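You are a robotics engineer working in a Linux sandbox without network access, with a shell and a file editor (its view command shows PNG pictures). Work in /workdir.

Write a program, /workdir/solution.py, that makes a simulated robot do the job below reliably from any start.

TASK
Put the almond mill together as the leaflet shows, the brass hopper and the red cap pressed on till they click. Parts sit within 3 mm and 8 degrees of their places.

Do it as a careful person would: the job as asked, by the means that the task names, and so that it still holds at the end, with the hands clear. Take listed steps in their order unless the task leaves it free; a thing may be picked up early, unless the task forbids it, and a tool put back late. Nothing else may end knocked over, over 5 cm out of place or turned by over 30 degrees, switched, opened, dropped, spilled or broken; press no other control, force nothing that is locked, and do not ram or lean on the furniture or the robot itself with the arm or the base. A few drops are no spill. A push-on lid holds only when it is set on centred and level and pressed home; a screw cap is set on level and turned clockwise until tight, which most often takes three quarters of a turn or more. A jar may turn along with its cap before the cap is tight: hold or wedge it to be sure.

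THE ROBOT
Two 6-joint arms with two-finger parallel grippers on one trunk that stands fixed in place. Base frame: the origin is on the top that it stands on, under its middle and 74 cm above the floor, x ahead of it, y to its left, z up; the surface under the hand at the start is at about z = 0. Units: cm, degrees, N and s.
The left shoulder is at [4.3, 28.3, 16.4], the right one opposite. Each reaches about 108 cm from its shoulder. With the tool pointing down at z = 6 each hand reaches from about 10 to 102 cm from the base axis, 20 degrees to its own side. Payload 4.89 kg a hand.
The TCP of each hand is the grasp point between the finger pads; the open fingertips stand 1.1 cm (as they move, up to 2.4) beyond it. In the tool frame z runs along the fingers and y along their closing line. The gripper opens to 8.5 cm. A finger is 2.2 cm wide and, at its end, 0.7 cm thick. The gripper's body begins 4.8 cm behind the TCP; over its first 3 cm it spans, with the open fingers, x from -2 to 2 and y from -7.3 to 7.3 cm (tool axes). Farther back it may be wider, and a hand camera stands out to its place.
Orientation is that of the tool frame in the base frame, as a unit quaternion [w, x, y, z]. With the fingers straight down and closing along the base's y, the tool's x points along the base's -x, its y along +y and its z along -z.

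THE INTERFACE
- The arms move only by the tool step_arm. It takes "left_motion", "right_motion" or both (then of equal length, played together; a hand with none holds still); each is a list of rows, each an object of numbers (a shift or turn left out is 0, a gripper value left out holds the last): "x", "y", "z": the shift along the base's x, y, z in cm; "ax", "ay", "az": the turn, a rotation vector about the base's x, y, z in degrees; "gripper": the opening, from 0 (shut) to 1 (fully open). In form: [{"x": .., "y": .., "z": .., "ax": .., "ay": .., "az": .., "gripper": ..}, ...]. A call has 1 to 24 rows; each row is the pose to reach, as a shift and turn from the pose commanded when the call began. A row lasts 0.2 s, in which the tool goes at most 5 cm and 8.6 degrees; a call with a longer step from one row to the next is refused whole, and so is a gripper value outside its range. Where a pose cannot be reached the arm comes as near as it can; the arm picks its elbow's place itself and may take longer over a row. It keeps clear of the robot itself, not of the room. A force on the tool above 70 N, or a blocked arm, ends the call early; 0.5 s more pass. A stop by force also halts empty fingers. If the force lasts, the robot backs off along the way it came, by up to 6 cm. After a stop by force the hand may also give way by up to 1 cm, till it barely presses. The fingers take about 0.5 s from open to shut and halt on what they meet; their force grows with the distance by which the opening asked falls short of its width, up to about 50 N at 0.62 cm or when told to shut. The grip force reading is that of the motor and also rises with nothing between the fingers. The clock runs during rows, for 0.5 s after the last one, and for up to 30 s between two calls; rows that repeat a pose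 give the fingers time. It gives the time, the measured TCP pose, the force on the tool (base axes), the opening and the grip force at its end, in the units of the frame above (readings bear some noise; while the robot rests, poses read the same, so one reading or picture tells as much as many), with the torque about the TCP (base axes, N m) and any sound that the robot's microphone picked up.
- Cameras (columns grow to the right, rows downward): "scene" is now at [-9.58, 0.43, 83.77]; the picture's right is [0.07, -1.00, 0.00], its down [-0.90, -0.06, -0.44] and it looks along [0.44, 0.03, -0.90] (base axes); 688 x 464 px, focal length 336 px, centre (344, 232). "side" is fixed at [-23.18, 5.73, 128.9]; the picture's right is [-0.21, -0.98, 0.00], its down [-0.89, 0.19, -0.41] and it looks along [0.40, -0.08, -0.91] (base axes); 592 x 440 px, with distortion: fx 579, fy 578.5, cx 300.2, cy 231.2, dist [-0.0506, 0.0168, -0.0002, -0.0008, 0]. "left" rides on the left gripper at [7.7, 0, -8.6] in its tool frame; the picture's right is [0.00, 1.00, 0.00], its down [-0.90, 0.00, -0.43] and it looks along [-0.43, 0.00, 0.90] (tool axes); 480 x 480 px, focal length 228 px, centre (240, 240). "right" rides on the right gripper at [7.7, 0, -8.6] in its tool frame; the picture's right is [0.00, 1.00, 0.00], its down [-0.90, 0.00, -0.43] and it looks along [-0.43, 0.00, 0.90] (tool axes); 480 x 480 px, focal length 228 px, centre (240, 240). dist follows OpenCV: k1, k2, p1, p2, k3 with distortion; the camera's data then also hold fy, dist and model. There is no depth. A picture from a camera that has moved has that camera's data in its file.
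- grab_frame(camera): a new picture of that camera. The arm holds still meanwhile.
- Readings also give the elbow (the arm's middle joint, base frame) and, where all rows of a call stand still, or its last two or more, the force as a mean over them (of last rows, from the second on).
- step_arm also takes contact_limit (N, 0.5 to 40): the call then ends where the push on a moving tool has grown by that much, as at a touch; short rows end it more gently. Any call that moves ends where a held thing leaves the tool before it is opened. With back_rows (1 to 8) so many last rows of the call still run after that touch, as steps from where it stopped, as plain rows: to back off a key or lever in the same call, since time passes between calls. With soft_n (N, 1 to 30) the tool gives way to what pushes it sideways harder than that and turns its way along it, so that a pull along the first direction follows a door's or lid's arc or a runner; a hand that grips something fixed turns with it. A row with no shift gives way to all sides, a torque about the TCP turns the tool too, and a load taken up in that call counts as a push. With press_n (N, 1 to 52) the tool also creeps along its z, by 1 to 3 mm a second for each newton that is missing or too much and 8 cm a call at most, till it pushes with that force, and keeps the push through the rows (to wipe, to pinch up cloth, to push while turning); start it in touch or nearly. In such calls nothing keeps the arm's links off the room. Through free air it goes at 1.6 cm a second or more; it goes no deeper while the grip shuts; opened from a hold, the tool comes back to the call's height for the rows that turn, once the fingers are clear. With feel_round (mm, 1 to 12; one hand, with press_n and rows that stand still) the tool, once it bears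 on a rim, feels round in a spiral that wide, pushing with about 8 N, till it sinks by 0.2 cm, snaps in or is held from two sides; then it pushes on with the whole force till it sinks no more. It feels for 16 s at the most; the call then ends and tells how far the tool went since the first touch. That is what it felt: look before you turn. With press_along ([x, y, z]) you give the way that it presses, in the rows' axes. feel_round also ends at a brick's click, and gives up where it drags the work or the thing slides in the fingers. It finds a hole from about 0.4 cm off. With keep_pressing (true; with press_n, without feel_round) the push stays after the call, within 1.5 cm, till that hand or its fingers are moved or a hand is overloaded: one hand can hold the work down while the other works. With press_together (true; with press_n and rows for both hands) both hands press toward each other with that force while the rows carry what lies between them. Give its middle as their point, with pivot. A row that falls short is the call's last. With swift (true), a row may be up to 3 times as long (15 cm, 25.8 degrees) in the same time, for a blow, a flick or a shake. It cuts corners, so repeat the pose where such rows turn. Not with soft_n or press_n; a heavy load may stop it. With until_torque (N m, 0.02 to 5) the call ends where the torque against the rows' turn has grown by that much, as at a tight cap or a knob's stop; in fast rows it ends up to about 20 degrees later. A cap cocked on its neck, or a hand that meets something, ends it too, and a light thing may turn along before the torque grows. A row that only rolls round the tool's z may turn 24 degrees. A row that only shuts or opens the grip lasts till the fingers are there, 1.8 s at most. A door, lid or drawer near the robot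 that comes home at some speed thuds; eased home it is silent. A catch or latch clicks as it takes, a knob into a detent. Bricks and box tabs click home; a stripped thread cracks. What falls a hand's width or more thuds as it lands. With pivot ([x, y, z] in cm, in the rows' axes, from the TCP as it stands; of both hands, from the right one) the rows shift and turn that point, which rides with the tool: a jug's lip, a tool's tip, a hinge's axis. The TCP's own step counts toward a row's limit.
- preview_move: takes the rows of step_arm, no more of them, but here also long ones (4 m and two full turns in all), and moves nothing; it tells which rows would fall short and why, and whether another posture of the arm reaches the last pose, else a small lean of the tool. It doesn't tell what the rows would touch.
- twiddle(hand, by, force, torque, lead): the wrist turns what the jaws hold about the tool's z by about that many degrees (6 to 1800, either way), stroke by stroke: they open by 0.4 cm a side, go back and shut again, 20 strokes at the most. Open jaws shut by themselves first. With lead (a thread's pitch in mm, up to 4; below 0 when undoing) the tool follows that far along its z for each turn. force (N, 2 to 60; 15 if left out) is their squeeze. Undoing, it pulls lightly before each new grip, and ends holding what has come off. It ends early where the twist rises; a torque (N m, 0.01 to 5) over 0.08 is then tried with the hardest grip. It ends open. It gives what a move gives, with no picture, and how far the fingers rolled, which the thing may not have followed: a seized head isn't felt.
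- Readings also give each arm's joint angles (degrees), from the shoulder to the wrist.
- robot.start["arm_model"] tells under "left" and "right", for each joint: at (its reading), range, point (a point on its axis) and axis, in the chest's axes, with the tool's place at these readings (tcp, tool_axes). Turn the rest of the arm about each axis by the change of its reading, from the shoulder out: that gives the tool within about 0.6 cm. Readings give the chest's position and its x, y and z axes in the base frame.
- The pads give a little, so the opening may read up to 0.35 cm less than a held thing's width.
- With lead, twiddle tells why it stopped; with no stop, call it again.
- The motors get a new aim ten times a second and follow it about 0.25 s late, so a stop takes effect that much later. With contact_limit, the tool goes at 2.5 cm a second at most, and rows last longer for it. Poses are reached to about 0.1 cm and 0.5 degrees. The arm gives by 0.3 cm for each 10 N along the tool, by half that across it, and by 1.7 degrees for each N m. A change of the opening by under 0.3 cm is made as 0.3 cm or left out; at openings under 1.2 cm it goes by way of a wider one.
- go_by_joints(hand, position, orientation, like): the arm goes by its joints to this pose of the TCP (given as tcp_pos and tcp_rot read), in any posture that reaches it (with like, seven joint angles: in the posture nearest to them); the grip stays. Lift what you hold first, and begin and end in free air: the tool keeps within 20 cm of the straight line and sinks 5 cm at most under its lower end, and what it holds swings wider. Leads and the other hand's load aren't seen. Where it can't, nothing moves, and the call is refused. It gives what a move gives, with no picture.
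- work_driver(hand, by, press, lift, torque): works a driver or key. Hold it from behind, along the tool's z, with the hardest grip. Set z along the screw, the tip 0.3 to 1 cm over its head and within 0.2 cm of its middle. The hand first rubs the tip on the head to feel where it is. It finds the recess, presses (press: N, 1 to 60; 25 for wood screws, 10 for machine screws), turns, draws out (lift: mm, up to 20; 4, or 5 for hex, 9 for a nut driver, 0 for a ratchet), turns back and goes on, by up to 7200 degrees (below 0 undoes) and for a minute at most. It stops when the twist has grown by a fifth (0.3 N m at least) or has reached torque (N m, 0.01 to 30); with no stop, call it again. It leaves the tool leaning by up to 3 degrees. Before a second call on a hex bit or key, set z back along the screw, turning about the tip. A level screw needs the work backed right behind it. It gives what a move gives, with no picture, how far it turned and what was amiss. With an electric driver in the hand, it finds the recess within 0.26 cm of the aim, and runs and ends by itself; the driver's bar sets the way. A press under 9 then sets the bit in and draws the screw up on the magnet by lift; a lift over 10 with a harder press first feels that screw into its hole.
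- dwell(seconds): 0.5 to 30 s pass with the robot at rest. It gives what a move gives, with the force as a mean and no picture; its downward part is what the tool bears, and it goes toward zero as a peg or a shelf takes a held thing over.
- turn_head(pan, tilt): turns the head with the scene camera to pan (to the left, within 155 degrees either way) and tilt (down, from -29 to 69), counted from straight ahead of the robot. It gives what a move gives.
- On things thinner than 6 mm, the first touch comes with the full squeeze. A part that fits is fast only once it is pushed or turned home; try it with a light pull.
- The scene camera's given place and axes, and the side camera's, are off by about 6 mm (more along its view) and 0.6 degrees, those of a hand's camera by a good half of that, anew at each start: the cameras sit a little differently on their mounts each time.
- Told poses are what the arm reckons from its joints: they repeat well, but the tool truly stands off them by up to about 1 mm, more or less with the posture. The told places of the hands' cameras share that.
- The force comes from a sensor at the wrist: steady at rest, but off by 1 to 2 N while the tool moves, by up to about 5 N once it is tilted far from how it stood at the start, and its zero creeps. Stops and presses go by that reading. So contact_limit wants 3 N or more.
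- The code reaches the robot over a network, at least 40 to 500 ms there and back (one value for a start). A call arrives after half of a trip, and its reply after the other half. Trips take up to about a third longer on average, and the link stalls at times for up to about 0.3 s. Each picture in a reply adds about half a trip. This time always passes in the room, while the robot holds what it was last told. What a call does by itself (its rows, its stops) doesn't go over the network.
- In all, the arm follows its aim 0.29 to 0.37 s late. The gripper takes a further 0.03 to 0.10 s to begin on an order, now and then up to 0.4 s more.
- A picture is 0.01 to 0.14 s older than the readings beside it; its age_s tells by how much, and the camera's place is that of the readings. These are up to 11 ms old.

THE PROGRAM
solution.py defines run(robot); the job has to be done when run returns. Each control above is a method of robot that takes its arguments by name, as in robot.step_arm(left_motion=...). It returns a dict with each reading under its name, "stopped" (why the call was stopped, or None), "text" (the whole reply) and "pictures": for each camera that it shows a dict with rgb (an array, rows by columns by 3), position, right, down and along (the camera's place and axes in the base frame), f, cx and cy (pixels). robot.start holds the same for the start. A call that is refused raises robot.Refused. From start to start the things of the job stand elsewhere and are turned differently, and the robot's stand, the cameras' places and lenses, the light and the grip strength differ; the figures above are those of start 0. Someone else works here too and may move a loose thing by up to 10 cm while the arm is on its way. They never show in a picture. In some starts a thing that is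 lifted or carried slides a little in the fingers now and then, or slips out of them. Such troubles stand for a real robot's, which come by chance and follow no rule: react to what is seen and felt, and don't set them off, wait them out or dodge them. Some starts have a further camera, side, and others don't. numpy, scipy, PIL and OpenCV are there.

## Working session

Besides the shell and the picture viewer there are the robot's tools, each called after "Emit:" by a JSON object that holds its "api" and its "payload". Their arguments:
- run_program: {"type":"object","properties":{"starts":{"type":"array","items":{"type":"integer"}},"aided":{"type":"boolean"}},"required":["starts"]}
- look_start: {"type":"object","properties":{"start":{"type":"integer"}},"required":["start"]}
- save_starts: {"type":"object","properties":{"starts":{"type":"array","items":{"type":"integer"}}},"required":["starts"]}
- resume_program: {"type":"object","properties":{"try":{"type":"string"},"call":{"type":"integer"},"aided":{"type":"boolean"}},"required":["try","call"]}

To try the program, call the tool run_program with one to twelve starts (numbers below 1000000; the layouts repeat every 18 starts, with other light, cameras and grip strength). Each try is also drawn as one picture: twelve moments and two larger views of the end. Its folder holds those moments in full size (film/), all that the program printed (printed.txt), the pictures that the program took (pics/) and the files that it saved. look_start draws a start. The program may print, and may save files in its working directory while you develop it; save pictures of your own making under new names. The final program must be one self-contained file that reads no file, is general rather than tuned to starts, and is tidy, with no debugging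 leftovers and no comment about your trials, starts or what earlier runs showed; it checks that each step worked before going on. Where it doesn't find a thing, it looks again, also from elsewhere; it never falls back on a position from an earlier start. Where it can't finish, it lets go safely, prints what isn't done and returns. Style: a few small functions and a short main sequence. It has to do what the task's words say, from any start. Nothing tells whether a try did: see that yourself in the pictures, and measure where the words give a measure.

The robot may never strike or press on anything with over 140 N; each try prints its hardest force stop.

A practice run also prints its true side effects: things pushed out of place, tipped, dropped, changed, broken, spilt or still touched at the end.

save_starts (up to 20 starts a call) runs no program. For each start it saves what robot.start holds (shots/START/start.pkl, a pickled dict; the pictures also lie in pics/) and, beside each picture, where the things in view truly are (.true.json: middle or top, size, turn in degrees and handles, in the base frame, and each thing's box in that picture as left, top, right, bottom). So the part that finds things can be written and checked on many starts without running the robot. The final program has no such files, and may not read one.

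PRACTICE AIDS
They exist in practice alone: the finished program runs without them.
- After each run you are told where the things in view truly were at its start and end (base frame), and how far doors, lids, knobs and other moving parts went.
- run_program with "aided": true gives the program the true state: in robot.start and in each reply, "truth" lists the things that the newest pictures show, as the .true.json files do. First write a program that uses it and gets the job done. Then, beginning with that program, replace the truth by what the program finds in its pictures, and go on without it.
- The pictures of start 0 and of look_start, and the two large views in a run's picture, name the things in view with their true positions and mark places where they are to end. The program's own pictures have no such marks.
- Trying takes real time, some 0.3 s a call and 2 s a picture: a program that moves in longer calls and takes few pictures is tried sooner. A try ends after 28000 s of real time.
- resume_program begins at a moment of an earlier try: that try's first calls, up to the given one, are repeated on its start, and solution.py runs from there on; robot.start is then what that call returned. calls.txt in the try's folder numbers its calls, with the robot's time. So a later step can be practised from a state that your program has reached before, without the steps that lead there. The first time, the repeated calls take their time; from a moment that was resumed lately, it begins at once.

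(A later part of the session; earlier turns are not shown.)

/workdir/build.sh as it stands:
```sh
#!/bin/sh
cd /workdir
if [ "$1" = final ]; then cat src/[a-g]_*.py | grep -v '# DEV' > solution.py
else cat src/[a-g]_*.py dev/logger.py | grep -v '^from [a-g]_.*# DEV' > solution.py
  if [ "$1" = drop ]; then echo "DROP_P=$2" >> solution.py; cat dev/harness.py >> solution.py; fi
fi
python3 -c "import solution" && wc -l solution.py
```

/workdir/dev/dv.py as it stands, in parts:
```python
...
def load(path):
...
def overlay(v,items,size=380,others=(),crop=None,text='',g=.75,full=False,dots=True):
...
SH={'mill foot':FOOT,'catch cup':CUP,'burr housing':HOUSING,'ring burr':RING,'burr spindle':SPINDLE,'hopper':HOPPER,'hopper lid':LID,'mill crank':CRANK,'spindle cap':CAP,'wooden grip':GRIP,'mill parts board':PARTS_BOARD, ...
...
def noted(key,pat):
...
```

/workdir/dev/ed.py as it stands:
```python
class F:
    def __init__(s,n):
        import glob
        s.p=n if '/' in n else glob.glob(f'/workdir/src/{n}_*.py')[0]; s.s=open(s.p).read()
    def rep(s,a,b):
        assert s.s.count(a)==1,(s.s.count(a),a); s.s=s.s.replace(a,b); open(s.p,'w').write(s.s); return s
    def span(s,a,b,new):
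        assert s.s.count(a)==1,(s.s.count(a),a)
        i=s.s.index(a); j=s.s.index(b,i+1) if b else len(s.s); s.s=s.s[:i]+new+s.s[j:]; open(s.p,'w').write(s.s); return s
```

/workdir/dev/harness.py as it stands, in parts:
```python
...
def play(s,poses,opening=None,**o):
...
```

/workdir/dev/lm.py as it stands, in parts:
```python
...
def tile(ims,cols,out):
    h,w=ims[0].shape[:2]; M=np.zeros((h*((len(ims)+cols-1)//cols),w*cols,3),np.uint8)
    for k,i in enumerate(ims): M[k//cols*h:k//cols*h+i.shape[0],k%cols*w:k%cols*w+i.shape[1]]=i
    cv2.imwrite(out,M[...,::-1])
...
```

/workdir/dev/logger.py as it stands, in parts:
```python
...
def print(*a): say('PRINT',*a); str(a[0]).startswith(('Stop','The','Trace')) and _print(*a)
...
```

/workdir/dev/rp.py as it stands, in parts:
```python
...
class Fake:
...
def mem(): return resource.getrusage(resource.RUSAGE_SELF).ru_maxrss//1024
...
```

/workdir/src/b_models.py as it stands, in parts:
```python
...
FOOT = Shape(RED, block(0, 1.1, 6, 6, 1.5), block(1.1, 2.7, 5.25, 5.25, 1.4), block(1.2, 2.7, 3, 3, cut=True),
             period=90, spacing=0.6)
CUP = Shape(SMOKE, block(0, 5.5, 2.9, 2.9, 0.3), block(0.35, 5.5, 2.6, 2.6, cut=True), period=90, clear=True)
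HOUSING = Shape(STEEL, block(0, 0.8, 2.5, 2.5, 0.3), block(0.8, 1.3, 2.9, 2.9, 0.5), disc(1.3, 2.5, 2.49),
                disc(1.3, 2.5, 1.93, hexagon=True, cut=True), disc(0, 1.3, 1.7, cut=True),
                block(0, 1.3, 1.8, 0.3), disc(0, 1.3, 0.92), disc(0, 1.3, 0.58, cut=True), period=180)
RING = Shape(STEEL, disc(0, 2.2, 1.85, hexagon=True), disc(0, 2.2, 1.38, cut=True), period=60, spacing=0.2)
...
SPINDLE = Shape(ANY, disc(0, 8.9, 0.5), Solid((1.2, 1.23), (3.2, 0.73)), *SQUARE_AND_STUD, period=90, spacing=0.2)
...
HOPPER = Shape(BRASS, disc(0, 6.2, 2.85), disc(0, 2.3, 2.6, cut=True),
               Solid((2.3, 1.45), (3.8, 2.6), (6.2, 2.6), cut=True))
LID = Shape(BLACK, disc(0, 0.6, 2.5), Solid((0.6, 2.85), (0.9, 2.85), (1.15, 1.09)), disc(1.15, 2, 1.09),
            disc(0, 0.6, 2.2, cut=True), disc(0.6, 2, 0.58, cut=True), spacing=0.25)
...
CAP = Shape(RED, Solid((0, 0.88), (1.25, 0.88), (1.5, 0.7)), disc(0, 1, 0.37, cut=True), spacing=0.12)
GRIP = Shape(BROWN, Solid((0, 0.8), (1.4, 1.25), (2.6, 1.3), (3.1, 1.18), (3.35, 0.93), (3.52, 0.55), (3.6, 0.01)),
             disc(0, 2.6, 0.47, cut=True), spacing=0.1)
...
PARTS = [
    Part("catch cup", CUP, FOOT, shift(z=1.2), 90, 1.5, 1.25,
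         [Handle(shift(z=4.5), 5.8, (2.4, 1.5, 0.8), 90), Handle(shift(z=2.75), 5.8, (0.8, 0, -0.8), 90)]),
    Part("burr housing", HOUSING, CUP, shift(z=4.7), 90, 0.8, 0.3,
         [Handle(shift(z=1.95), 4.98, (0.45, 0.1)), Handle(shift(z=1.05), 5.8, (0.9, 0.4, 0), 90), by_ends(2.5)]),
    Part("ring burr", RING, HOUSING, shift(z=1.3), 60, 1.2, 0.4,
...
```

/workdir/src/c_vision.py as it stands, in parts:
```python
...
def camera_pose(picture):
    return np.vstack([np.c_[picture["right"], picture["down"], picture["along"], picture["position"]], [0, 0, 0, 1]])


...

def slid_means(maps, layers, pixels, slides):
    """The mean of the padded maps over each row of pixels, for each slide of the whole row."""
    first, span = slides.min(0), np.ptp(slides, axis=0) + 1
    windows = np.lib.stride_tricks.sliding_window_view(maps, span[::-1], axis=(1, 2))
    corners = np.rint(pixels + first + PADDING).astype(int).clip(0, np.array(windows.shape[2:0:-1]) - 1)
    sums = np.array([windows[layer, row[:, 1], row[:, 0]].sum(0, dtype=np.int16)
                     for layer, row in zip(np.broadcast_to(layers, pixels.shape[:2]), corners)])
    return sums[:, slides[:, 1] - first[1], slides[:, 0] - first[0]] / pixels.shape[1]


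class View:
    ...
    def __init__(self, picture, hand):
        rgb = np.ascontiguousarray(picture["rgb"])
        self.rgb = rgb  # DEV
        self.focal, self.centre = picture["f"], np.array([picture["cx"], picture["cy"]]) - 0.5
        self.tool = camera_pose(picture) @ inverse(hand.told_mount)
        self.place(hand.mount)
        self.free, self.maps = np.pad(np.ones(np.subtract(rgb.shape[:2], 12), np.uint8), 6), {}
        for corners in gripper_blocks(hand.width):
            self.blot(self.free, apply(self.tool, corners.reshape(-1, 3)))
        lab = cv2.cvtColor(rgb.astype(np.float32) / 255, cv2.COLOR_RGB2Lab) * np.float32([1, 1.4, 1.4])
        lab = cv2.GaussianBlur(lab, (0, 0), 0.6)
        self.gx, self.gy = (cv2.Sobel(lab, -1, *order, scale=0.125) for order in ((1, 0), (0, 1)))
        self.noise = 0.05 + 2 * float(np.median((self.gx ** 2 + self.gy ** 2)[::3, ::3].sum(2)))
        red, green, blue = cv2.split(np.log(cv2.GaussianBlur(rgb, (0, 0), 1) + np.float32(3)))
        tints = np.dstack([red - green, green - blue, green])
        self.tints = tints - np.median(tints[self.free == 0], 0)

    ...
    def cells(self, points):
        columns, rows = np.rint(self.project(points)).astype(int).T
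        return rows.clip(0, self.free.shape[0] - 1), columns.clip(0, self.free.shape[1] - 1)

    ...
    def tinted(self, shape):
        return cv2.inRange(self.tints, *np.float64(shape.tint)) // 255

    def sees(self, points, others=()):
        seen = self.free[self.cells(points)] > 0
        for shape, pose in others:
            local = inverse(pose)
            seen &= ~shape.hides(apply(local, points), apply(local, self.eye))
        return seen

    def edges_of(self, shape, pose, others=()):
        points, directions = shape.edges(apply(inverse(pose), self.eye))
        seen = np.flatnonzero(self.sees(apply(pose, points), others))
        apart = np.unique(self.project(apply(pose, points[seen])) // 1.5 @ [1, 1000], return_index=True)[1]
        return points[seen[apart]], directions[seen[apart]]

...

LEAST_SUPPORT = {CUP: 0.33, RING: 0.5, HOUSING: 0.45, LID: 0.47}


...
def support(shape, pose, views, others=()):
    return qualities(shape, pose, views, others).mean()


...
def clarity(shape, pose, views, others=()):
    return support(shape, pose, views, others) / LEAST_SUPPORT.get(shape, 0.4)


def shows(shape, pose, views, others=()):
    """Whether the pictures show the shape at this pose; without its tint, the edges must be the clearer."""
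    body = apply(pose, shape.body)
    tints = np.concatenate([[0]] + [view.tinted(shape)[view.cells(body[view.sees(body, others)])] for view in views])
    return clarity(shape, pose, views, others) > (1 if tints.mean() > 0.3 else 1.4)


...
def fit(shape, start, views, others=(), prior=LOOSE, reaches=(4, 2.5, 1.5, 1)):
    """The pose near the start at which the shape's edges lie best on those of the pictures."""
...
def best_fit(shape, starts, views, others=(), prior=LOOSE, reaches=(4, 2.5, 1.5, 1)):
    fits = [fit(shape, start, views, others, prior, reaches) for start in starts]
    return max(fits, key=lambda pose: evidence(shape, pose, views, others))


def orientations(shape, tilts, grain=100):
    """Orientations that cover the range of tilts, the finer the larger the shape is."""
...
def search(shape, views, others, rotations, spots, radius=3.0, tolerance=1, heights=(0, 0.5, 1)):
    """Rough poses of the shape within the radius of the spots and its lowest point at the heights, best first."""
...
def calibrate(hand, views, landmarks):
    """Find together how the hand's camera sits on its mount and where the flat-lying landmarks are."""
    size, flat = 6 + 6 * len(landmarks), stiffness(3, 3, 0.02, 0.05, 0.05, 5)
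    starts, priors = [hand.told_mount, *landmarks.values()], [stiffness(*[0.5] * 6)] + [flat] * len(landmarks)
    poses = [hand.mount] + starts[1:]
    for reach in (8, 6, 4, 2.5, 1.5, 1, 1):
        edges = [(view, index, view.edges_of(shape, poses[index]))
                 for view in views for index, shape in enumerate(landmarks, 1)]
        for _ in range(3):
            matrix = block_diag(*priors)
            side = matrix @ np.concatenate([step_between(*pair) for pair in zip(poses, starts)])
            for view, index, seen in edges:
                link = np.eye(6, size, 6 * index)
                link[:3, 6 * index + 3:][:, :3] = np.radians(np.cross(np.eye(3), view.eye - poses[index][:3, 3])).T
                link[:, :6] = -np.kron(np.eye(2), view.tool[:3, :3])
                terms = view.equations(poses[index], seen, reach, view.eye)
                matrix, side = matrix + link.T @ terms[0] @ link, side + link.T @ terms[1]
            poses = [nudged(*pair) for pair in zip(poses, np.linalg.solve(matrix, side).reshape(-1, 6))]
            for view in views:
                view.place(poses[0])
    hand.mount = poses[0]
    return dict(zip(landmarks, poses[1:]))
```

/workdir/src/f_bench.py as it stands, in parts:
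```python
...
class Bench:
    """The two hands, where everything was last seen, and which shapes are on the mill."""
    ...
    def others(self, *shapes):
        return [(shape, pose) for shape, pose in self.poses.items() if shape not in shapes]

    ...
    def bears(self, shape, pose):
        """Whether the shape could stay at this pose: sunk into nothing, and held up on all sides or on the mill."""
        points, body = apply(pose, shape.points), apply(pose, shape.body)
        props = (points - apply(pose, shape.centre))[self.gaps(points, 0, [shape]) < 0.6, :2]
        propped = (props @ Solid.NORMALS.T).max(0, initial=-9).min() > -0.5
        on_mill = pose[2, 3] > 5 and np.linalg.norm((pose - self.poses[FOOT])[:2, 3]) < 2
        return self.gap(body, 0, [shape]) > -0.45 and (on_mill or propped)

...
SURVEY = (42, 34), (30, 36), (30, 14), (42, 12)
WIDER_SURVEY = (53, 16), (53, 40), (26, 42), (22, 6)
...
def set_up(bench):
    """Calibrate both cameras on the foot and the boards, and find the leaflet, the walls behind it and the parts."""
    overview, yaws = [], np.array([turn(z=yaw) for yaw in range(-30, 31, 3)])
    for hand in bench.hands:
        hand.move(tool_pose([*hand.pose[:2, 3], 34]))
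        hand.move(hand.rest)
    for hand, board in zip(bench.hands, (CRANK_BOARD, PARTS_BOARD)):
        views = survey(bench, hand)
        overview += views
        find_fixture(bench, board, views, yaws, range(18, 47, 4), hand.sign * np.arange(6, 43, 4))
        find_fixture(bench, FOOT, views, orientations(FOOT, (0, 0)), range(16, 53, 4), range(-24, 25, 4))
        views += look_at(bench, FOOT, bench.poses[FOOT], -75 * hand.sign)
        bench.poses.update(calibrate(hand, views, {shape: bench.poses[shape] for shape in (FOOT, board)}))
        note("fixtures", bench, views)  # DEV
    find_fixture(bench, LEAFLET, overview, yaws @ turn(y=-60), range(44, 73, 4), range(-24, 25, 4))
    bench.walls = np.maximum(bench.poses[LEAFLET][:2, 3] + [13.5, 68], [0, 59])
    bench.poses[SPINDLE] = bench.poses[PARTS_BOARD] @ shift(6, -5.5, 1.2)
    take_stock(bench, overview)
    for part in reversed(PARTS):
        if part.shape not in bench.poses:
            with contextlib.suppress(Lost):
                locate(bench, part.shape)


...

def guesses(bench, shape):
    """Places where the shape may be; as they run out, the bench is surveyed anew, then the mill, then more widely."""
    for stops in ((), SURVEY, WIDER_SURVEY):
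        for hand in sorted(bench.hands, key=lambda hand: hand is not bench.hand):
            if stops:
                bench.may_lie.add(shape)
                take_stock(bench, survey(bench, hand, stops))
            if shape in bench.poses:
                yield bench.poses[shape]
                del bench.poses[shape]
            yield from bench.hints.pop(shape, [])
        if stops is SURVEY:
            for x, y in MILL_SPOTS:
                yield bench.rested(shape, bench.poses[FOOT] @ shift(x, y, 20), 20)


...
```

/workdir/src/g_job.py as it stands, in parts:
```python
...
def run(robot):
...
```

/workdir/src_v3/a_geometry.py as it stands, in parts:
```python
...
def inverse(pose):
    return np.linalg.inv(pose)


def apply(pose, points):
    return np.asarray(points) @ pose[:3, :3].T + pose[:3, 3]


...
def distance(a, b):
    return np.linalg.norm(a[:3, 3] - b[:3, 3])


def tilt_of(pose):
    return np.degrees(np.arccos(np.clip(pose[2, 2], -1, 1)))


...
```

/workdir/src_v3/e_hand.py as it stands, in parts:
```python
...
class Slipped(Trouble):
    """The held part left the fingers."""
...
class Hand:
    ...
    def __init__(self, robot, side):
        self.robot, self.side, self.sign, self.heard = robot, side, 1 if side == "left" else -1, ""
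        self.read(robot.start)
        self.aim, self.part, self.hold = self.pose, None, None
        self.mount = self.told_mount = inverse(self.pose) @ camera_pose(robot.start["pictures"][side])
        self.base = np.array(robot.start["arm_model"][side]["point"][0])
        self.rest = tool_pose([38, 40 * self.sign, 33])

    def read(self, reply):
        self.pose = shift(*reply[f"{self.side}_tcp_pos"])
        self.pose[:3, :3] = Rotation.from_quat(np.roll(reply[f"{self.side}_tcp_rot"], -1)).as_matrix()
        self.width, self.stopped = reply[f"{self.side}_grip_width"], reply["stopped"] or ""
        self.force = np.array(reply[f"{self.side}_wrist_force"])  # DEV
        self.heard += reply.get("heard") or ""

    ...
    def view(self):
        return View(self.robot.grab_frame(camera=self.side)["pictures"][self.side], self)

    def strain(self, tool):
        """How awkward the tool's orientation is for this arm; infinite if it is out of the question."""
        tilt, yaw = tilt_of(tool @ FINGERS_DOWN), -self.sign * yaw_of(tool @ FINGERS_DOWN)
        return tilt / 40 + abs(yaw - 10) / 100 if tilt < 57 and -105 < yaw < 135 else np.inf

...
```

```bash
cd /workdir && cat > dev/q1.py <<'E'
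from dv import *
import dv,c_vision
from f_bench import *
from multiprocessing import Pool
def degrade(rgb,seed,blur=1.0,g=6.0):
    r=np.random.default_rng(seed); n=r.normal(size=rgb.shape)*.55+r.normal(size=rgb.shape[:2])[...,None]
    f=cv2.GaussianBlur(rgb.astype(np.float32),(0,0),blur)+g*cv2.GaussianBlur(n,(0,0),.7)
    return f.round().clip(0,255).astype(np.uint8)
def regrad(v,rgb,mode):
    lab=cv2.cvtColor(rgb.astype(np.float32)/255,cv2.COLOR_RGB2Lab)*np.float32([1,1.4,1.4]); v.maps={}
    def go(sl,sc):
        l=np.dstack([cv2.GaussianBlur(c,(0,0),s) for c,s in zip(cv2.split(lab),(sl,sc,sc))])
        v.gx,v.gy=(cv2.Sobel(l,-1,*o,scale=.125) for o in((1,0),(0,1))); v.noise=.05+2*float(np.median((v.gx**2+v.gy**2)[::3,::3].sum(2)))
    go(.6,.6); e=max(0,v.noise**.5-.7)
    if mode!=(0,0): go(.6+mode[0]*e,.6+mode[1]*e)
MODES=[(0,0),(.25,.25),(.25,.7),(.5,.5),(.5,1.),(.8,1.2)]
def job(a):
    key,deg=a; out=[]
    for b,sh,V in noted(key,'^located'):
        t=b.truth[[n for n,s in SH.items() if s is sh][0]]; g=b.poses[sh]
        if np.linalg.norm(apply(g,sh.middle)-t['centre'])>.5: continue
        ims=[degrade(v.rgb,v.i) if deg else v.rgb for v in V]
        if not deg and V[0].noise<1.2 or deg and V[0].noise>.9: continue
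        for m in MODES:
            for v,im in zip(V,ims): regrad(v,im,m)
            O=b.others(sh); p=fit(sh,g,V,O); out.append((deg,m,t['name']+('*' if t['centre'][2]>6.9 or distance(g,b.poses[FOOT])<2 else ''),support(sh,p,V,O),np.linalg.norm(apply(p,sh.middle)-t['centre']),abs(tilt_of(p)-t['tilt']),V[0].noise))
            if t['centre'][2]<6.9 and sh in(HOUSING,RING,SPINDLE,HOPPER,CAP):
                for o in (CUP,{HOUSING:RING,RING:CAP,SPINDLE:GRIP,HOPPER:LID,CAP:SPINDLE}[sh]):
                    spot=apply(g,sh.middle)[:2]+[-3,3]; O=b.others(o)
                    if o in b.poses and np.linalg.norm(b.poses[o][:2,3]-spot)<8: continue
                    q=best_fit(o,search(o,V,[],orientations(o,(0,24)),[spot],2.5,2,np.arange(0,3,.4)),V,O)
                    out.append((deg,m,'false '+[n for n,s in SH.items() if s is o][0],support(o,q,V,O),0,0,V[0].noise))
    return out
if __name__=='__main__':
    cv2.setNumThreads(1); keys=[f.split('/')[-2] for f in sorted(glob.glob('/workdir/runs/01[69]*/log.pkl'))]
    o=sum(Pool(2).map(job,[(k,d) for k in keys for d in(0,1)],1),[]); pickle.dump(o,open('q1.pkl','wb'))
E
cat > dev/q2.py <<'E'
import pickle,numpy as np
o=pickle.load(open('q1.pkl','rb')); M=sorted({r[1] for r in o}); print(M)
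for d in(0,1):
    print('deg',d,'noise',[round(np.median([r[6] for r in o if r[:2]==(d,m)]),2) for m in M])
    for n in sorted({r[2] for r in o}):
        A=[np.array([r[3:6] for r in o if r[:3]==(d,m,n)]) for m in M]
        if len(A[0]): print(n.ljust(18),str(len(A[0])).ljust(3),' | '.join(f'{np.median(a[:,0]):.2f} max {a[:,0].max():.2f}'.replace('0.','.') if n[0]=='f' else f'{a[:,0].min():.2f} {np.median(a[:,0]):.2f} e{a[:,1].mean():.2f} t{a[:,2].mean():.1f}'.replace('0.','.') for a in A))
E
time ./py q1.py && ./py q2.py
```

```text
[(0, 0), (0.25, 0.25), (0.25, 0.7), (0.5, 0.5), (0.5, 1.0), (0.8, 1.2)]
deg 0 noise [np.float64(1.64), np.float64(1.25), np.float64(0.93), np.float64(0.98), np.float64(0.71), np.float64(0.58)]
burr housing       8   .67 .74 e.13 t.6 | .66 .73 e.13 t.6 | .67 .73 e.13 t.7 | .64 .72 e.13 t.7 | .65 .72 e.13 t.7 | .62 .70 e.13 t.7
burr housing*      5   .75 .78 e.13 t.7 | .74 .78 e.13 t.7 | .74 .78 e.13 t.6 | .72 .76 e.14 t.7 | .73 .76 e.14 t.7 | .70 .72 e.14 t.7
burr spindle       8   .41 .57 e.13 t.3 | .40 .56 e.13 t.3 | .41 .56 e.13 t.3 | .40 .53 e.13 t.3 | .40 .53 e.13 t.3 | .38 .49 e.14 t.4
burr spindle*      5   .40 .46 e.24 t.2 | .42 .45 e.26 t.5 | .42 .44 e.27 t.5 | .37 .42 e.33 t.4 | .39 .40 e.27 t.6 | .37 .40 e.22 t.4
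catch cup          8   .37 .43 e.13 t.8 | .37 .43 e.13 t.8 | .39 .46 e.13 t.7 | .37 .44 e.13 t.9 | .38 .45 e.13 t.9 | .37 .42 e.12 t.9
catch cup*         5   .45 .62 e.25 t.7 | .44 .61 e.24 t.9 | .59 .61 e.17 t.8 | .43 .58 e.26 t.9 | .57 .58 e.17 t.7 | .41 .44 e.39 t1.0
false burr spindle 8   .18 max .20 | .17 max .22 | .17 max .19 | .18 max .21 | .16 max .19 | .16 max .18
false catch cup    50  .20 max .32 | .19 max .38 | .20 max .36 | .19 max .38 | .19 max .37 | .19 max .38
false hopper lid   21  .36 max .53 | .35 max .52 | .35 max .55 | .36 max .53 | .34 max .54 | .34 max .53
false ring burr    8   .41 max .49 | .40 max .47 | .40 max .46 | .38 max .50 | .38 max .48 | .38 max .49
false spindle cap  7   .33 max .35 | .33 max .38 | .34 max .38 | .34 max .36 | .34 max .38 | .33 max .42
false wooden grip  8   .42 max .49 | .37 max .53 | .42 max .54 | .41 max .48 | .41 max .52 | .40 max .48
hopper             21  .61 .68 e.12 t.5 | .60 .68 e.12 t.5 | .60 .68 e.12 t.6 | .60 .67 e.12 t.5 | .59 .66 e.12 t.6 | .54 .65 e.12 t.6
hopper lid         10  .62 .76 e.11 t.7 | .61 .76 e.11 t.6 | .61 .77 e.11 t.7 | .58 .76 e.11 t.7 | .59 .77 e.11 t.8 | .58 .75 e.11 t.8
hopper lid*        6   .71 .72 e.12 t.7 | .70 .71 e.12 t.6 | .71 .72 e.12 t.6 | .70 .70 e.12 t.8 | .68 .71 e.12 t.7 | .67 .69 e.12 t.9
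hopper*            6   .67 .73 e.10 t.4 | .66 .72 e.10 t.3 | .65 .71 e.10 t.3 | .65 .71 e.10 t.4 | .64 .70 e.10 t.4 | .63 .68 e.10 t.4
mill crank         10  .51 .67 e.12 t2.6 | .51 .67 e.12 t2.6 | .52 .67 e.12 t2.7 | .50 .67 e.12 t2.7 | .51 .66 e.12 t2.7 | .49 .66 e.12 t2.6
mill crank*        6   .64 .69 e.08 t.4 | .64 .68 e.08 t.4 | .64 .68 e.09 t.4 | .64 .67 e.09 t.5 | .64 .67 e.09 t.5 | .62 .64 e.10 t.5
ring burr          7   .72 .74 e.11 t.5 | .72 .74 e.11 t.6 | .72 .74 e.11 t.6 | .71 .75 e.11 t.7 | .70 .75 e.11 t.7 | .68 .73 e.11 t.8
ring burr*         5   .72 .73 e.14 t.7 | .71 .72 e.14 t.7 | .71 .73 e.14 t.7 | .70 .71 e.14 t1.1 | .70 .72 e.14 t.9 | .67 .69 e.15 t1.1
spindle cap        8   .54 .72 e.08 t1.7 | .53 .71 e.08 t2.0 | .53 .71 e.09 t1.9 | .47 .70 e.08 t2.3 | .52 .70 e.08 t1.8 | .52 .70 e.08 t2.0
spindle cap*       6   .64 .71 e.12 t1.4 | .64 .70 e.11 t1.4 | .65 .70 e.12 t1.5 | .65 .69 e.11 t1.5 | .64 .69 e.12 t1.7 | .63 .67 e.12 t2.0
wooden grip        8   .73 .77 e.15 t5.3 | .72 .78 e.14 t5.3 | .73 .79 e.14 t5.1 | .72 .78 e.14 t5.3 | .73 .78 e.14 t4.9 | .71 .78 e.14 t5.0
wooden grip*       6   .68 .72 e.12 t1.1 | .66 .73 e.12 t1.0 | .65 .72 e.12 t.9 | .66 .73 e.12 t.9 | .64 .73 e.12 t1.0 | .62 .72 e.13 t1.1
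deg 1 noise [np.float64(3.7), np.float64(2.14), np.float64(1.19), np.float64(1.29), np.float64(0.75), np.float64(0.54)]
burr housing       10  .61 .64 e.16 t.6 | .62 .64 e.16 t.7 | .64 .66 e.16 t.7 | .61 .62 e.16 t.9 | .62 .63 e.16 t.9 | .59 .60 e.16 t1.1
burr housing*      9   .61 .64 e.14 t.5 | .61 .64 e.14 t.5 | .63 .65 e.14 t.5 | .59 .62 e.14 t.8 | .61 .64 e.15 t.8 | .57 .60 e.15 t1.0
burr spindle       16  .29 .39 e.15 t.4 | .30 .38 e.21 t.6 | .28 .40 e.21 t.7 | .29 .37 e.21 t.8 | .29 .38 e.24 t1.2 | .28 .36 e.26 t1.3
burr spindle*      8   .26 .31 e.39 t1.1 | .25 .31 e.43 t1.0 | .28 .32 e.39 t1.2 | .25 .28 e.54 t1.0 | .26 .31 e.41 t1.1 | .23 .29 e.47 t1.4
catch cup          13  .18 .24 e.26 t1.7 | .19 .26 e.22 t1.5 | .22 .28 e.18 t1.3 | .21 .27 e.25 t1.6 | .24 .28 e.19 t1.3 | .24 .28 e.22 t1.5
catch cup*         8   .33 .36 e.66 t2.4 | .33 .37 e.59 t2.0 | .34 .41 e.58 t2.0 | .33 .37 e.64 t2.1 | .34 .38 e.59 t1.9 | .34 .36 e.70 t2.3
false burr spindle 6   .16 max .20 | .15 max .21 | .16 max .24 | .17 max .22 | .13 max .23 | .15 max .22
false catch cup    48  .17 max .28 | .17 max .28 | .17 max .28 | .17 max .27 | .17 max .27 | .16 max .29
false hopper lid   6   .27 max .41 | .27 max .42 | .27 max .46 | .27 max .45 | .27 max .46 | .26 max .46
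false ring burr    10  .37 max .45 | .37 max .46 | .38 max .46 | .37 max .46 | .36 max .46 | .37 max .40
false spindle cap  11  .28 max .33 | .28 max .32 | .28 max .33 | .28 max .32 | .30 max .33 | .30 max .35
false wooden grip  16  .33 max .61 | .33 max .56 | .33 max .43 | .32 max .61 | .35 max .39 | .31 max .46
hopper             6   .48 .54 e.17 t.6 | .50 .53 e.17 t.6 | .50 .53 e.16 t.6 | .49 .52 e.17 t.6 | .48 .51 e.17 t.7 | .44 .48 e.16 t.7
hopper lid         6   .60 .64 e.11 t.3 | .63 .66 e.11 t.2 | .68 .69 e.11 t.2 | .65 .67 e.11 t.3 | .68 .69 e.11 t.2 | .65 .68 e.11 t.2
hopper lid*        4   .55 .59 e.14 t1.3 | .55 .58 e.14 t1.1 | .58 .61 e.14 t.9 | .55 .58 e.14 t1.0 | .58 .59 e.14 t.9 | .55 .56 e.13 t.8
hopper*            4   .52 .61 e.10 t.8 | .52 .61 e.10 t.7 | .52 .62 e.10 t.8 | .51 .59 e.10 t.7 | .50 .58 e.10 t.8 | .44 .52 e.11 t.9
mill crank         8   .46 .49 e.16 t2.5 | .48 .51 e.16 t2.4 | .51 .52 e.16 t2.6 | .50 .52 e.16 t2.5 | .50 .53 e.16 t2.7 | .48 .51 e.16 t2.4
mill crank*        4   .50 .53 e.12 t.5 | .52 .55 e.13 t.7 | .55 .57 e.12 t.7 | .52 .55 e.13 t.8 | .54 .57 e.13 t.7 | .53 .55 e.12 t.9
ring burr          11  .55 .65 e.15 t18.0 | .58 .67 e.15 t17.7 | .61 .69 e.15 t17.8 | .60 .67 e.15 t18.3 | .61 .68 e.15 t18.5 | .59 .65 e.15 t18.7
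ring burr*         9   .60 .63 e.14 t2.8 | .58 .64 e.15 t21.1 | .61 .66 e.14 t2.9 | .59 .63 e.14 t2.8 | .60 .64 e.14 t21.0 | .57 .61 e.14 t21.8
spindle cap        6   .55 .61 e.10 t2.1 | .54 .61 e.10 t2.4 | .56 .62 e.10 t2.3 | .55 .58 e.10 t2.9 | .55 .60 e.10 t3.1 | .53 .56 e.10 t4.5
spindle cap*       4   .57 .63 e.12 t1.0 | .58 .63 e.12 t1.4 | .58 .63 e.12 t2.0 | .57 .62 e.12 t1.5 | .58 .62 e.13 t2.5 | .57 .59 e.12 t2.6
wooden grip        9   .55 .66 e.16 t5.3 | .55 .66 e.16 t6.0 | .56 .69 e.15 t5.1 | .58 .70 e.16 t5.3 | .59 .71 e.14 t4.7 | .57 .72 e.14 t4.5
wooden grip*       6   .54 .66 e.12 t1.1 | .56 .67 e.12 t1.3 | .57 .68 e.13 t2.2 | .56 .67 e.12 t1.2 | .57 .68 e.14 t2.6 | .55 .67 e.13 t1.2
real	6m35.036s
user	12m44.531s
sys	0m3.947s
```

```bash
cd /workdir && cat > dev/q3.py <<'E'
import glob,re
rows=[]
for f in sorted(glob.glob('/workdir/runs/01[4-9]*/notes.txt')):
    s=open(f).read(); m=re.search(r"fixtures left.*\['[\d.]+', '([\d.]+)', '([\d.]+)'\]",s)
    if not m: continue
    g=lambda n:[x[1:] for x in re.findall(rf'located {n} v\d+ sup ([\d.]+)',s)]
    nr=lambda n:[x[0][1:]+('T' if max(abs(float(e)) for e in x[1].split())<1 else '') for x in re.findall(rf'not recognised {n} v\d+ sup ([\d.]+).*err \[(.*?)\]',s)]
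    c,p=g('catch cup'),g('burr spindle')
    rows.append((m[1],m[2],f.split('/')[-2],'cup',c[:1],c[-1:],'spindle',p[:1],p[-1:],'false',sorted(nr('catch cup'))[-3:],sorted(nr('burr spindle'))[-3:]))
for r in sorted(rows): print(*[' '.join(x) if isinstance(x,list) else x for x in r[:-1]],'/',*r[-1])
E
./py q3.py
```

```text
0.70 0.75 014_start15 cup .46 .63 spindle .55 .42 false  /
0.70 0.75 014_start3 cup .38 .54 spindle .51 .45 false  /
0.70 0.76 019_start15 cup .45 .64 spindle .55 .48 false .22 / .32
0.71 0.73 014_start4 cup .41 .46 spindle .52 .46 false  /
0.71 0.73 019_start4 cup .40 .58 spindle .58 .46 false .22 /
0.71 0.75 017_start3 cup .38 .56 spindle .50 .54 false  / .29
0.72 0.73 018_start4 cup .37 .36 spindle   false .25 /
0.72 0.74 018_start6 cup .43 .56 spindle .59 .50 false .23 /
0.72 0.75 018_start5 cup .54 .62 spindle .56 .49 false  /
0.72 0.77 014_start2 cup .40 .58 spindle .53 .47 false  /
0.73 0.75 014_start6 cup .44 .55 spindle .53 .45 false  /
0.73 0.76 017_start2 cup .40 .62 spindle .56 .49 false .33 /
0.73 0.78 016_start10 cup .45 .67 spindle .52 .46 false  /
0.73 0.78 019_start10 cup .44 .68 spindle .54 .48 false  /
0.74 0.66 017_start16 cup .46 .67 spindle .57 .47 false .31 /
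0.74 0.67 016_start16 cup .48 .54 spindle .51 .51 false  / .36 .37T .41
0.74 0.74 016_start9 cup .47 .60 spindle .49 .45 false  /
0.74 0.76 018_start7 cup .43 .58 spindle .62 .62 false .25 / .30 .30 .35
0.75 0.72 019_start12 cup .42 .60 spindle .60 .52 false .25 /
0.75 0.75 017_start7 cup .44 .44 spindle   false .22 .27 .32 /
0.75 0.76 019_start7 cup .44 .62 spindle .61 .44 false .22 / .31
0.76 0.71 016_start12 cup .44 .61 spindle .57 .46 false  /
0.76 0.77 014_start1 cup .51 .68 spindle .56 .46 false  /
0.77 0.77 018_start1 cup .50 .65 spindle .58 .53 false  /
0.78 0.75 019_start0 cup .53 .70 spindle .63 .57 false .32 /
0.78 0.76 016_start0 cup .54 .66 spindle .57 .53 false  /
0.78 0.76 018_start0 cup .53 .66 spindle .60 .62 false  / .51T
0.79 0.77 014_start11 cup .65 .67 spindle .56 .52 false .23 .25 /
0.79 0.77 017_start11 cup .34 .64 spindle .61 .52 false .28 .29 .30 /
0.80 0.72 014_start13 cup .48 .70 spindle .56 .49 false  /
0.80 0.72 017_start13 cup .48 .70 spindle .62 .53 false  / .35
0.80 0.78 016_start14 cup .62 .68 spindle .54 .49 false  /
0.82 0.72 016_start8 cup .45 .67 spindle .56 .53 false  /
0.82 0.85 016_start17 cup .60 .72 spindle .59 .54 false  /
```

```bash
cd /workdir && cat > dev/fix2.py <<'E'
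from ed import F
F('c').rep('''def slid_means(''','''def gradients(lab, graininess=0.0):
    """The Lab picture's gradients and their noise level; the grainier it is, the more its colours are smoothed."""
    sigmas = 0.6 + graininess * np.array([0.25, 0.7, 0.7])
    smooth = cv2.merge([cv2.GaussianBlur(channel, (0, 0), sigma) for channel, sigma in zip(cv2.split(lab), sigmas)])
    gx, gy = (cv2.Sobel(smooth, -1, *order, scale=0.125) for order in ((1, 0), (0, 1)))
    return gx, gy, 0.05 + 2 * float(np.median((gx ** 2 + gy ** 2)[::3, ::3].sum(2)))


def slid_means(''').span('''        lab = cv2.GaussianBlur(lab, (0, 0), 0.6)
''','''        red, green, blue''','''        *_, noise = gradients(lab)
        self.gx, self.gy, self.noise = gradients(lab, max(0, noise ** 0.5 - 0.7))
''').rep('''        self.tool = camera_pose(picture) @ inverse(hand.told_mount)
''','''        self.tool, self.least_support = camera_pose(picture) @ inverse(hand.told_mount), hand.least_support
''').rep('''LEAST_SUPPORT = {CUP: 0.33, RING: 0.5, HOUSING: 0.45, LID: 0.47}
''','''# The support at which a part counts as seen by a good camera, and what such a camera gives the foot.
LEAST_SUPPORT = {part.shape: 0.4 for part in PARTS} | {CUP: 0.33, RING: 0.5, HOUSING: 0.45, LID: 0.47}
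FOOT_SUPPORT = 0.76
''').rep('''    return support(shape, pose, views, others) / LEAST_SUPPORT.get(shape, 0.4)
''','''    return support(shape, pose, views, others) / np.mean([view.least_support[shape] for view in views])
''').rep('''    hand.mount = poses[0]
''','''    hand.mount = poses[0]
''')
F('e').rep('''        self.aim, self.part, self.hold = self.pose, None, None
''','''        self.aim, self.part, self.hold, self.least_support = self.pose, None, None, dict(LEAST_SUPPORT)
''').rep('''    def strain(self, tool):''','''    def expect_less(self, factor, *shapes):
        """Let the shapes count as seen in fainter pictures of this hand's camera."""
        for shape in shapes:
            self.least_support[shape] *= np.clip(factor, 0.75, 1)

    def strain(self, tool):''')
F('f').rep('''        note("fixtures", bench, views)  # DEV
''','''        hand.expect_less(support(FOOT, bench.poses[FOOT], views) / FOOT_SUPPORT, *LEAST_SUPPORT)
        note("fixtures", bench, views)  # DEV
''').span('''def guesses(bench, shape):''','''            if stops:
''','''def guesses(bench, shape):
    """Places where the shape may be. As they run out, the search goes on anew, then more widely, then less strictly."""
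    for stops, strictness in (((), 1), (SURVEY, 1), (WIDER_SURVEY, 1), (SURVEY, 0.8)):
        for hand in bench.hands:
            hand.expect_less(strictness, shape)
        for hand in sorted(bench.hands, key=lambda hand: hand is not bench.hand):
''')
E
./py fix2.py && ./py c1.py && cat > dev/c2.py <<'E'
from rp import *
from multiprocessing import Pool
class Stop(Exception): pass
def job(run):
    R=Fake(run); b=Bench(R); out=[]
    T={}
    for f in glob.glob(f'/workdir/shots/{int(run.split("start")[1])%18}/pics/*.true.json')+glob.glob(f'/workdir/shots/{int(run.split("start")[1])%18}/*.true.json'):
        j=json.load(open(f)); T.update({t['name']:t for t in (j if isinstance(j,list) else j.get('things',[]))})
    def note(what,b,V,*r):
        if what=='fixtures': out.append(f'{b.hand.side[0]} {support(FOOT,b.poses[FOOT],V):.2f}')
        if what=='stock':
            for p in PARTS:
                n=p.name.split()[-1]
                if p.shape not in b.poses: out.append(n+' MISSING')
                elif p.name not in T: out.append(n+' ?')
                elif np.linalg.norm(apply(b.poses[p.shape],p.shape.middle)-T[p.name]['centre'])>1: out.append(n+' WRONG')
                elif clarity(p.shape,b.poses[p.shape],V,b.others(p.shape))<1.25: out.append(f'{n} {clarity(p.shape,b.poses[p.shape],V,b.others(p.shape)):.2f}')
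            raise Stop
    f_bench.note=note
    try: set_up(b)
    except Stop: print(run,*out,mem())
if __name__=='__main__':
    cv2.setNumThreads(1); Pool(2).map(job,[os.path.basename(d) for d in sorted(glob.glob('/workdir/runs/'+sys.argv[1]))],1)
E
time ./py c2.py '02[01]*'
```

```text
fixtures [ 0.18 -0.05  0.04 -0.03  0.01  0.19] [('0.76', array([ 37.12, -21.53,   0.01])), ('0.72', array([41.63,  0.22, -0.  ]))]
fixtures [ 0.28 -0.06 -0.01 -0.16 -0.22  0.06] [('0.42', array([ 37.12, -21.53,   0.01])), ('0.64', array([41.48,  0.  , -0.01])), ('0.72', array([34.44, 23.27,  0.01]))]
stock [('catch cup', array([42.66, 31.33,  3.89])), ('burr housing', array([26.56, 23.44,  2.39])), ('ring burr', array([34.97, 12.82,  2.26])), ('burr spindle', array([41.4 , 19.05,  6.61])), ('hopper', array([ 44.8 , -19.03,   4.18])), ('hopper lid', array([ 37.12, -28.24,   2.  ])), ('mill crank', array([ 48.77, -27.82,   2.12])), ('spindle cap', array([ 37.67, -10.53,   1.79])), ('wooden grip', array([ 35.73, -14.93,   2.83]))] [array([26.27, 16.98,  3.95]), array([ 27.78, -19.68,   3.63])]
 true cup [42.67 31.33  3.83] 0.32427208211617553 [0.86, 0.87, 0.86, 0.9, 0.96, 0.99, 0.98, 1.04]
located ['catch cup'] 042_left [42.64 31.33  3.75] tilt 0 sup 0.32 True True [0.14 0.2  1.34]
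319
020_start2001 r 0.71 l 0.71 crank 1.23 297
020_start2000 r 0.75 l 0.75 297
020_start2002 r 0.71 l 0.74 burr 1.20 307
020_start2003 r 0.77 l 0.76 299
020_start2004 r 0.72 l 0.70 cup 1.17 307
020_start2005 r 0.80 l 0.78 302
020_start2006 r 0.79 l 0.77 cup 1.08 307
020_start2007 r 0.78 l 0.81 303
020_start2008 r 0.69 l 0.76 spindle 1.20 crank 1.21 307
021_start2009 r 0.78 l 0.81 303
021_start2010 r 0.74 l 0.79 312
021_start2011 r 0.67 l 0.71 cup 1.10 spindle 1.25 cap WRONG 303
021_start2012 r 0.74 l 0.81 312
021_start2013 r 0.77 l 0.75 303
021_start2014 r 0.69 l 0.74 312
021_start2015 r 0.66 l 0.76 306
021_start2016 r 0.78 l 0.73 312
021_start2017 r 0.69 l 0.79 306
021_start2026 r 0.72 l 0.64 cup 1.12 312
real	6m46.495s
user	12m40.722s
sys	0m1.354s
```

```bash
cd /workdir && cat > dev/c3.py <<'E'
from rp import *
R=Fake('021_start2011'); b=Bench(R); ims=[]
class Stop(Exception): pass
def note(what,b,V,*r):
    if what=='stock':
        for p in [b.poses[CAP]]+b.hints[CAP]:
            O=b.others(CAP); print(apply(p,CAP.middle),tilt_of(p),support(CAP,p,V,O),shows(CAP,p,V,O),b.bears(CAP,p))
            S=sorted(V,key=lambda v:-len(v.edges_of(CAP,p,O)[0]))[:4]
            ims.extend(overlay(v,[(CAP,p)],240,O,crop=25) for v in S)
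        raise Stop
f_bench.note=note
try: set_up(b)
except Stop: tile(ims,4,'o.png')
E
./py c3.py; grep -h -A3 '"spindle cap"' -r shots/13 --include=*.true.json | head -c 600
```

```text
[ 25.84 -24.18   1.9 ] 167.1558612231331 0.5935748884051509 True True
[32.02 -4.01  0.83] 9.708954882334329 0.49888906034708985 True True
[  8.97 -48.2    0.91] 96.13595520730688 0.4070986411492473 False True
{"time_s": 0.0, "things": [{"name": "mill foot", "centre": [32.8, 4.9, 1.4], "size": [12.0, 12.0, 2.7], "yaw": -93.0, "tilt": 0, "foot_top_z": [0.0, 2.7], "box": [266, 230, 342, 304]}, {"name": "catch cup", "centre": [32.5, 17.1, 3.8], "size": [5.8, 5.8, 5.5], "yaw": -81.0, "tilt": 0, "foot_top_z": [1.0, 6.5], "box": [231, 213, 269, 255]}, {"name": "burr housing", "centre": [18.7, 20.4, 2.0], "size": [5.8, 5.8, 2.5], "yaw": -35.0, "tilt": 13, "foot_top_z": [-0.1, 4.1], "box": [183, 267, 219, 305]}, {"name": "ring burr", "centre": [42.8, 16.8, 1.8], "size": [3.7, 4.3, 2.2], "yaw": 48.0, "tilt":
```

View /workdir/dev/o.png

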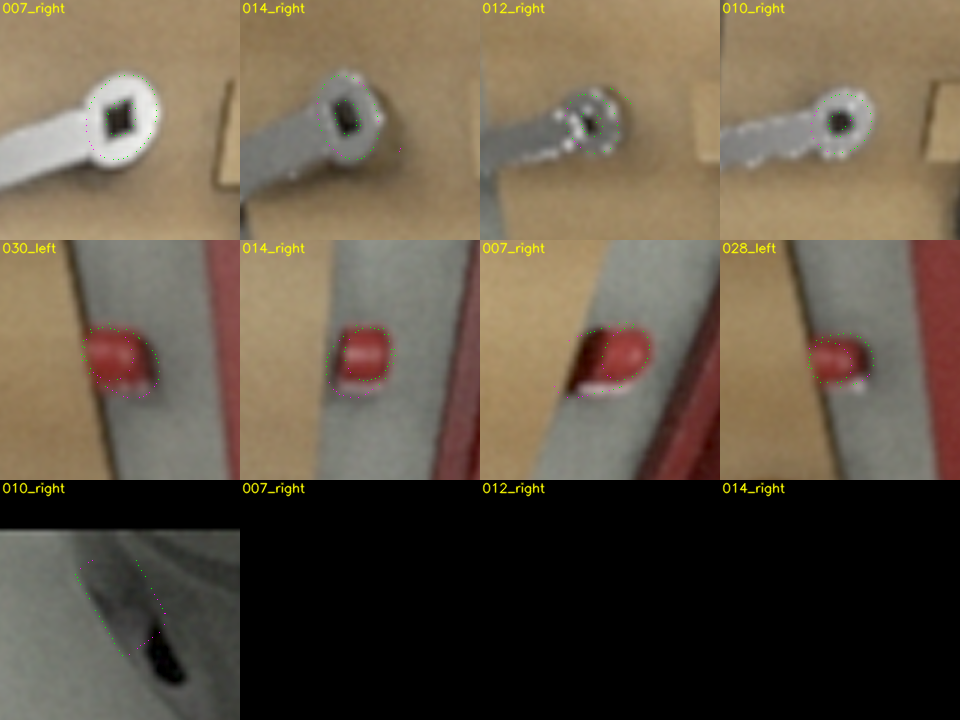

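```bash
cd /workdir && cat > dev/fix3.py <<'E'
from ed import F
F('c').span('''def shows(shape, pose, views, others=()):''','''def stiffness''','''def has_tint(shape, pose, views, others=()):
    body = apply(pose, shape.body)
    tints = [view.tinted(shape)[view.cells(body[view.sees(body, others)])] for view in views]
    return np.concatenate([[0], *tints]).mean() > 0.3


def shows(shape, pose, views, others=()):
    """Whether the pictures show the shape at this pose; without its tint, the edges must be the clearer."""
    return clarity(shape, pose, views, others) > (1 if has_tint(shape, pose, views, others) else 1.4)


''')
F('f').rep('''              - 0.1 * shows(shape, pose, views, others) - 0.15''','''              - 0.2 * has_tint(shape, pose, views, others) - 0.15''')
E
./py fix3.py && ./py c3.py; cp solution.py dev/final_021.py; cat > solution.py <<'E'
def run(robot):
    print(robot.start["text"][:900])
E
```

```text
[32.02 -4.01  0.83] 9.708954882334329 0.49888906034708985 True True
[ 25.84 -24.18   1.9 ] 167.1558612231331 0.5872420764145464 True True
[  8.97 -48.2    0.91] 96.13595520730688 0.4070986411492473 False True
```

Emit:
{"api": "resume_program", "payload": {"try": "021_start2011", "call": 276}}

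```text
start 2011: the program ran to its end; ended at 483 s after 0 calls; force stops 0; side effects: mill spindle is still touched; picture: runs/022_start2011/film.png
truly, at the start (base frame, cm): mill foot middle [32.8, 4.9, 1.4], turned -93.0 degrees; catch cup middle [32.5, 17.1, 3.8], turned -81.0 degrees; burr housing middle [18.7, 20.4, 2.0], turned -35.0 degrees; ring burr middle [42.8, 16.8, 1.8], turned 48.0 degrees; burr spindle middle [38.0, 23.0, 6.6], turned -90.0 degrees; hopper lid middle [28.6, -17.1, 2.0], turned 176.0 degrees; mill crank middle [26.8, -27.8, 2.2], turned -75.0 degrees; wooden grip middle [17.4, -15.6, 1.2], turned -136.0 degrees; hopper middle [39.2, -7.3, 4.1], turned -179.0 degrees; spindle cap middle [32.1, -3.8, 0.9], turned 180.0 degrees; mill parts board middle [32.0, 28.5, 1.2], turned -90.0 degrees; mill leaflet middle [57.0, 6.0, 13.3], turned -90.0 degrees; crank board middle [32.0, -16.5, 1.0], turned -90.0 degrees
truly, at the end (base frame, cm): mill foot middle [32.8, 4.9, 1.4], turned -93.0 degrees; catch cup middle [32.8, 4.9, 4.0], turned -93.0 degrees; burr housing middle [32.7, 5.0, 7.2], turned -3.0 degrees; ring burr middle [32.8, 5.0, 8.3], turned 57.0 degrees; burr spindle middle [32.7, 4.9, 15.4], turned -92.0 degrees; hopper lid middle [32.7, 5.0, 13.8], turned 170.0 degrees; mill crank middle [32.5, 1.3, 20.4], turned -92.0 degrees; wooden grip middle [17.4, -15.6, 1.2], turned -136.0 degrees; hopper middle [32.7, 5.0, 10.3], turned 178.0 degrees; spindle cap middle [32.1, -3.8, 0.9], turned 180.0 degrees; mill leaflet middle [57.0, 6.0, 13.3], turned -90.0 degrees; crank board middle [32.0, -16.5, 1.0], turned -90.0 degrees; mill parts board middle [32.0, 28.5, 1.2], turned -90.0 degrees
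clock: 483.4
left_tcp_pos: [37.94, 39.99, 32.95]
left_tcp_rot: [0.001, -0.002, 1.0, 0.001]
left_wrist_force: [-0.1, -0.7, 0.1]
left_torque: [0.09, -0.02, -0.02]
left_grip_width: 8.53
left_grip_force: 0.1
left_joint angles: [-21.1, -28.2, 0.0, 113.4, 85.4, 90.0, -20.9]
left_elbow: [-12.5, 34.09, 53.92]
right_tcp_pos: [32.69, 5.41, 22.65]
right_tcp_rot: [-0.047, -0.626, 0.778, -0.034]
right_wrist_force: [0.2, -0.2, -2.2]
right_torque: [0.02, 0.04, 0.01]
right_grip_width: 0.6
right_grip_force: 43.3
right_joint angles: [47.8, 10.6, 0.0, 94.9, 99.6, 93.1, -29.8]
right_elbow: [10.7, -35.77, 58.19]
right joints allow a turn about the tool's z of: [200.0, -140.0]
chest position: [-0.0, -0.0, 16.39]
chest axes: [[1.0, 0.0, 0.0], [0.0, 1.0, 0.0], [0.0, 0.0, 1.0]]
head pan, tilt: [-1.6, 62.9]
```

```bash
cd /workdir && cat > dev/fix4.py <<'E'
from ed import F
F('e').rep('''        self.aim, self.part, self.hold, self.least_support = self.pose, None, None, dict(LEAST_SUPPORT)
''','''        self.aim, self.least_support = self.pose, dict(LEAST_SUPPORT)
        self.part = self.hold = self.held_width = None
''').rep('''            if self.part and (self.width < 0.25 or "left the tool" in self.stopped):
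                self.part = None
                raise Slipped("it slipped out of the fingers")
''','''            self.check_hold()
''').rep('''    def move(self, goal, opening=None, stride=3.5):''','''    def check_hold(self):
        """If the held part is gone, open the fingers again: they may have closed on the mill instead."""
        if self.part and (self.width < self.held_width / 2 or "left the tool" in self.stopped):
            self.part = None
            self.play([self.aim] * 2, self.held_width + 0.7)
            raise Slipped("it slipped out of the fingers")

    def move(self, goal, opening=None, stride=3.5):''')
F('g').rep('''    hand.part, hand.hold = part, inverse(hand.aim) @ pose
''','''    hand.part, hand.hold, hand.held_width = part, inverse(hand.aim) @ pose, hand.width
''')
E
./py fix4.py && ./build.sh && cat dev/harness.py; grep -h "gripped" runs/01[4-9]*/notes.txt | awk '{print $5}' | sort -n | head -5 | tr '\n' ' '
```

```text
1506 solution.py

# ---- practice only: let go of parts in mid-carry, to exercise the finding of fallen parts
RNG=np.random.default_rng(); PLAN={p.name:RNG.uniform(2,32) for p in PARTS if RNG.random()<DROP_P.get(p.name.split()[-1],DROP_P['*'])}
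_play=Hand.play
def play(s,poses,opening=None,**o):
    if s.part and s.part.name in PLAN and not o and opening is None:
        run=np.cumsum([distance(a,b) for a,b in zip([s.aim]+poses,poses)])
        if run[-1]>PLAN[s.part.name] or sys._getframe(2).f_code.co_name=='lower':
            k=min(int(np.searchsorted(run,PLAN.pop(s.part.name))),len(poses)-1,20); batch=(poses+[poses[-1]]*2)[:k+2]
            rows=s.rows(batch); R=rows[s.side+'_motion']
            for r in R[k:]: r['gripper']=min(1,(s.width+1.0)/OPEN)
            s.read(s.robot.step_arm(**rows)); s.aim=s.pose; say('DROP',s.part.name,s.aim[:3,3]); s.part=None; _play(s,[s.aim],0)
            raise Slipped('practice drop')
        PLAN[s.part.name]-=run[-1]
    return _play(s,poses,opening,**o)
Hand.play=play
0.0 0.0 0.0 0.79 0.8 
```

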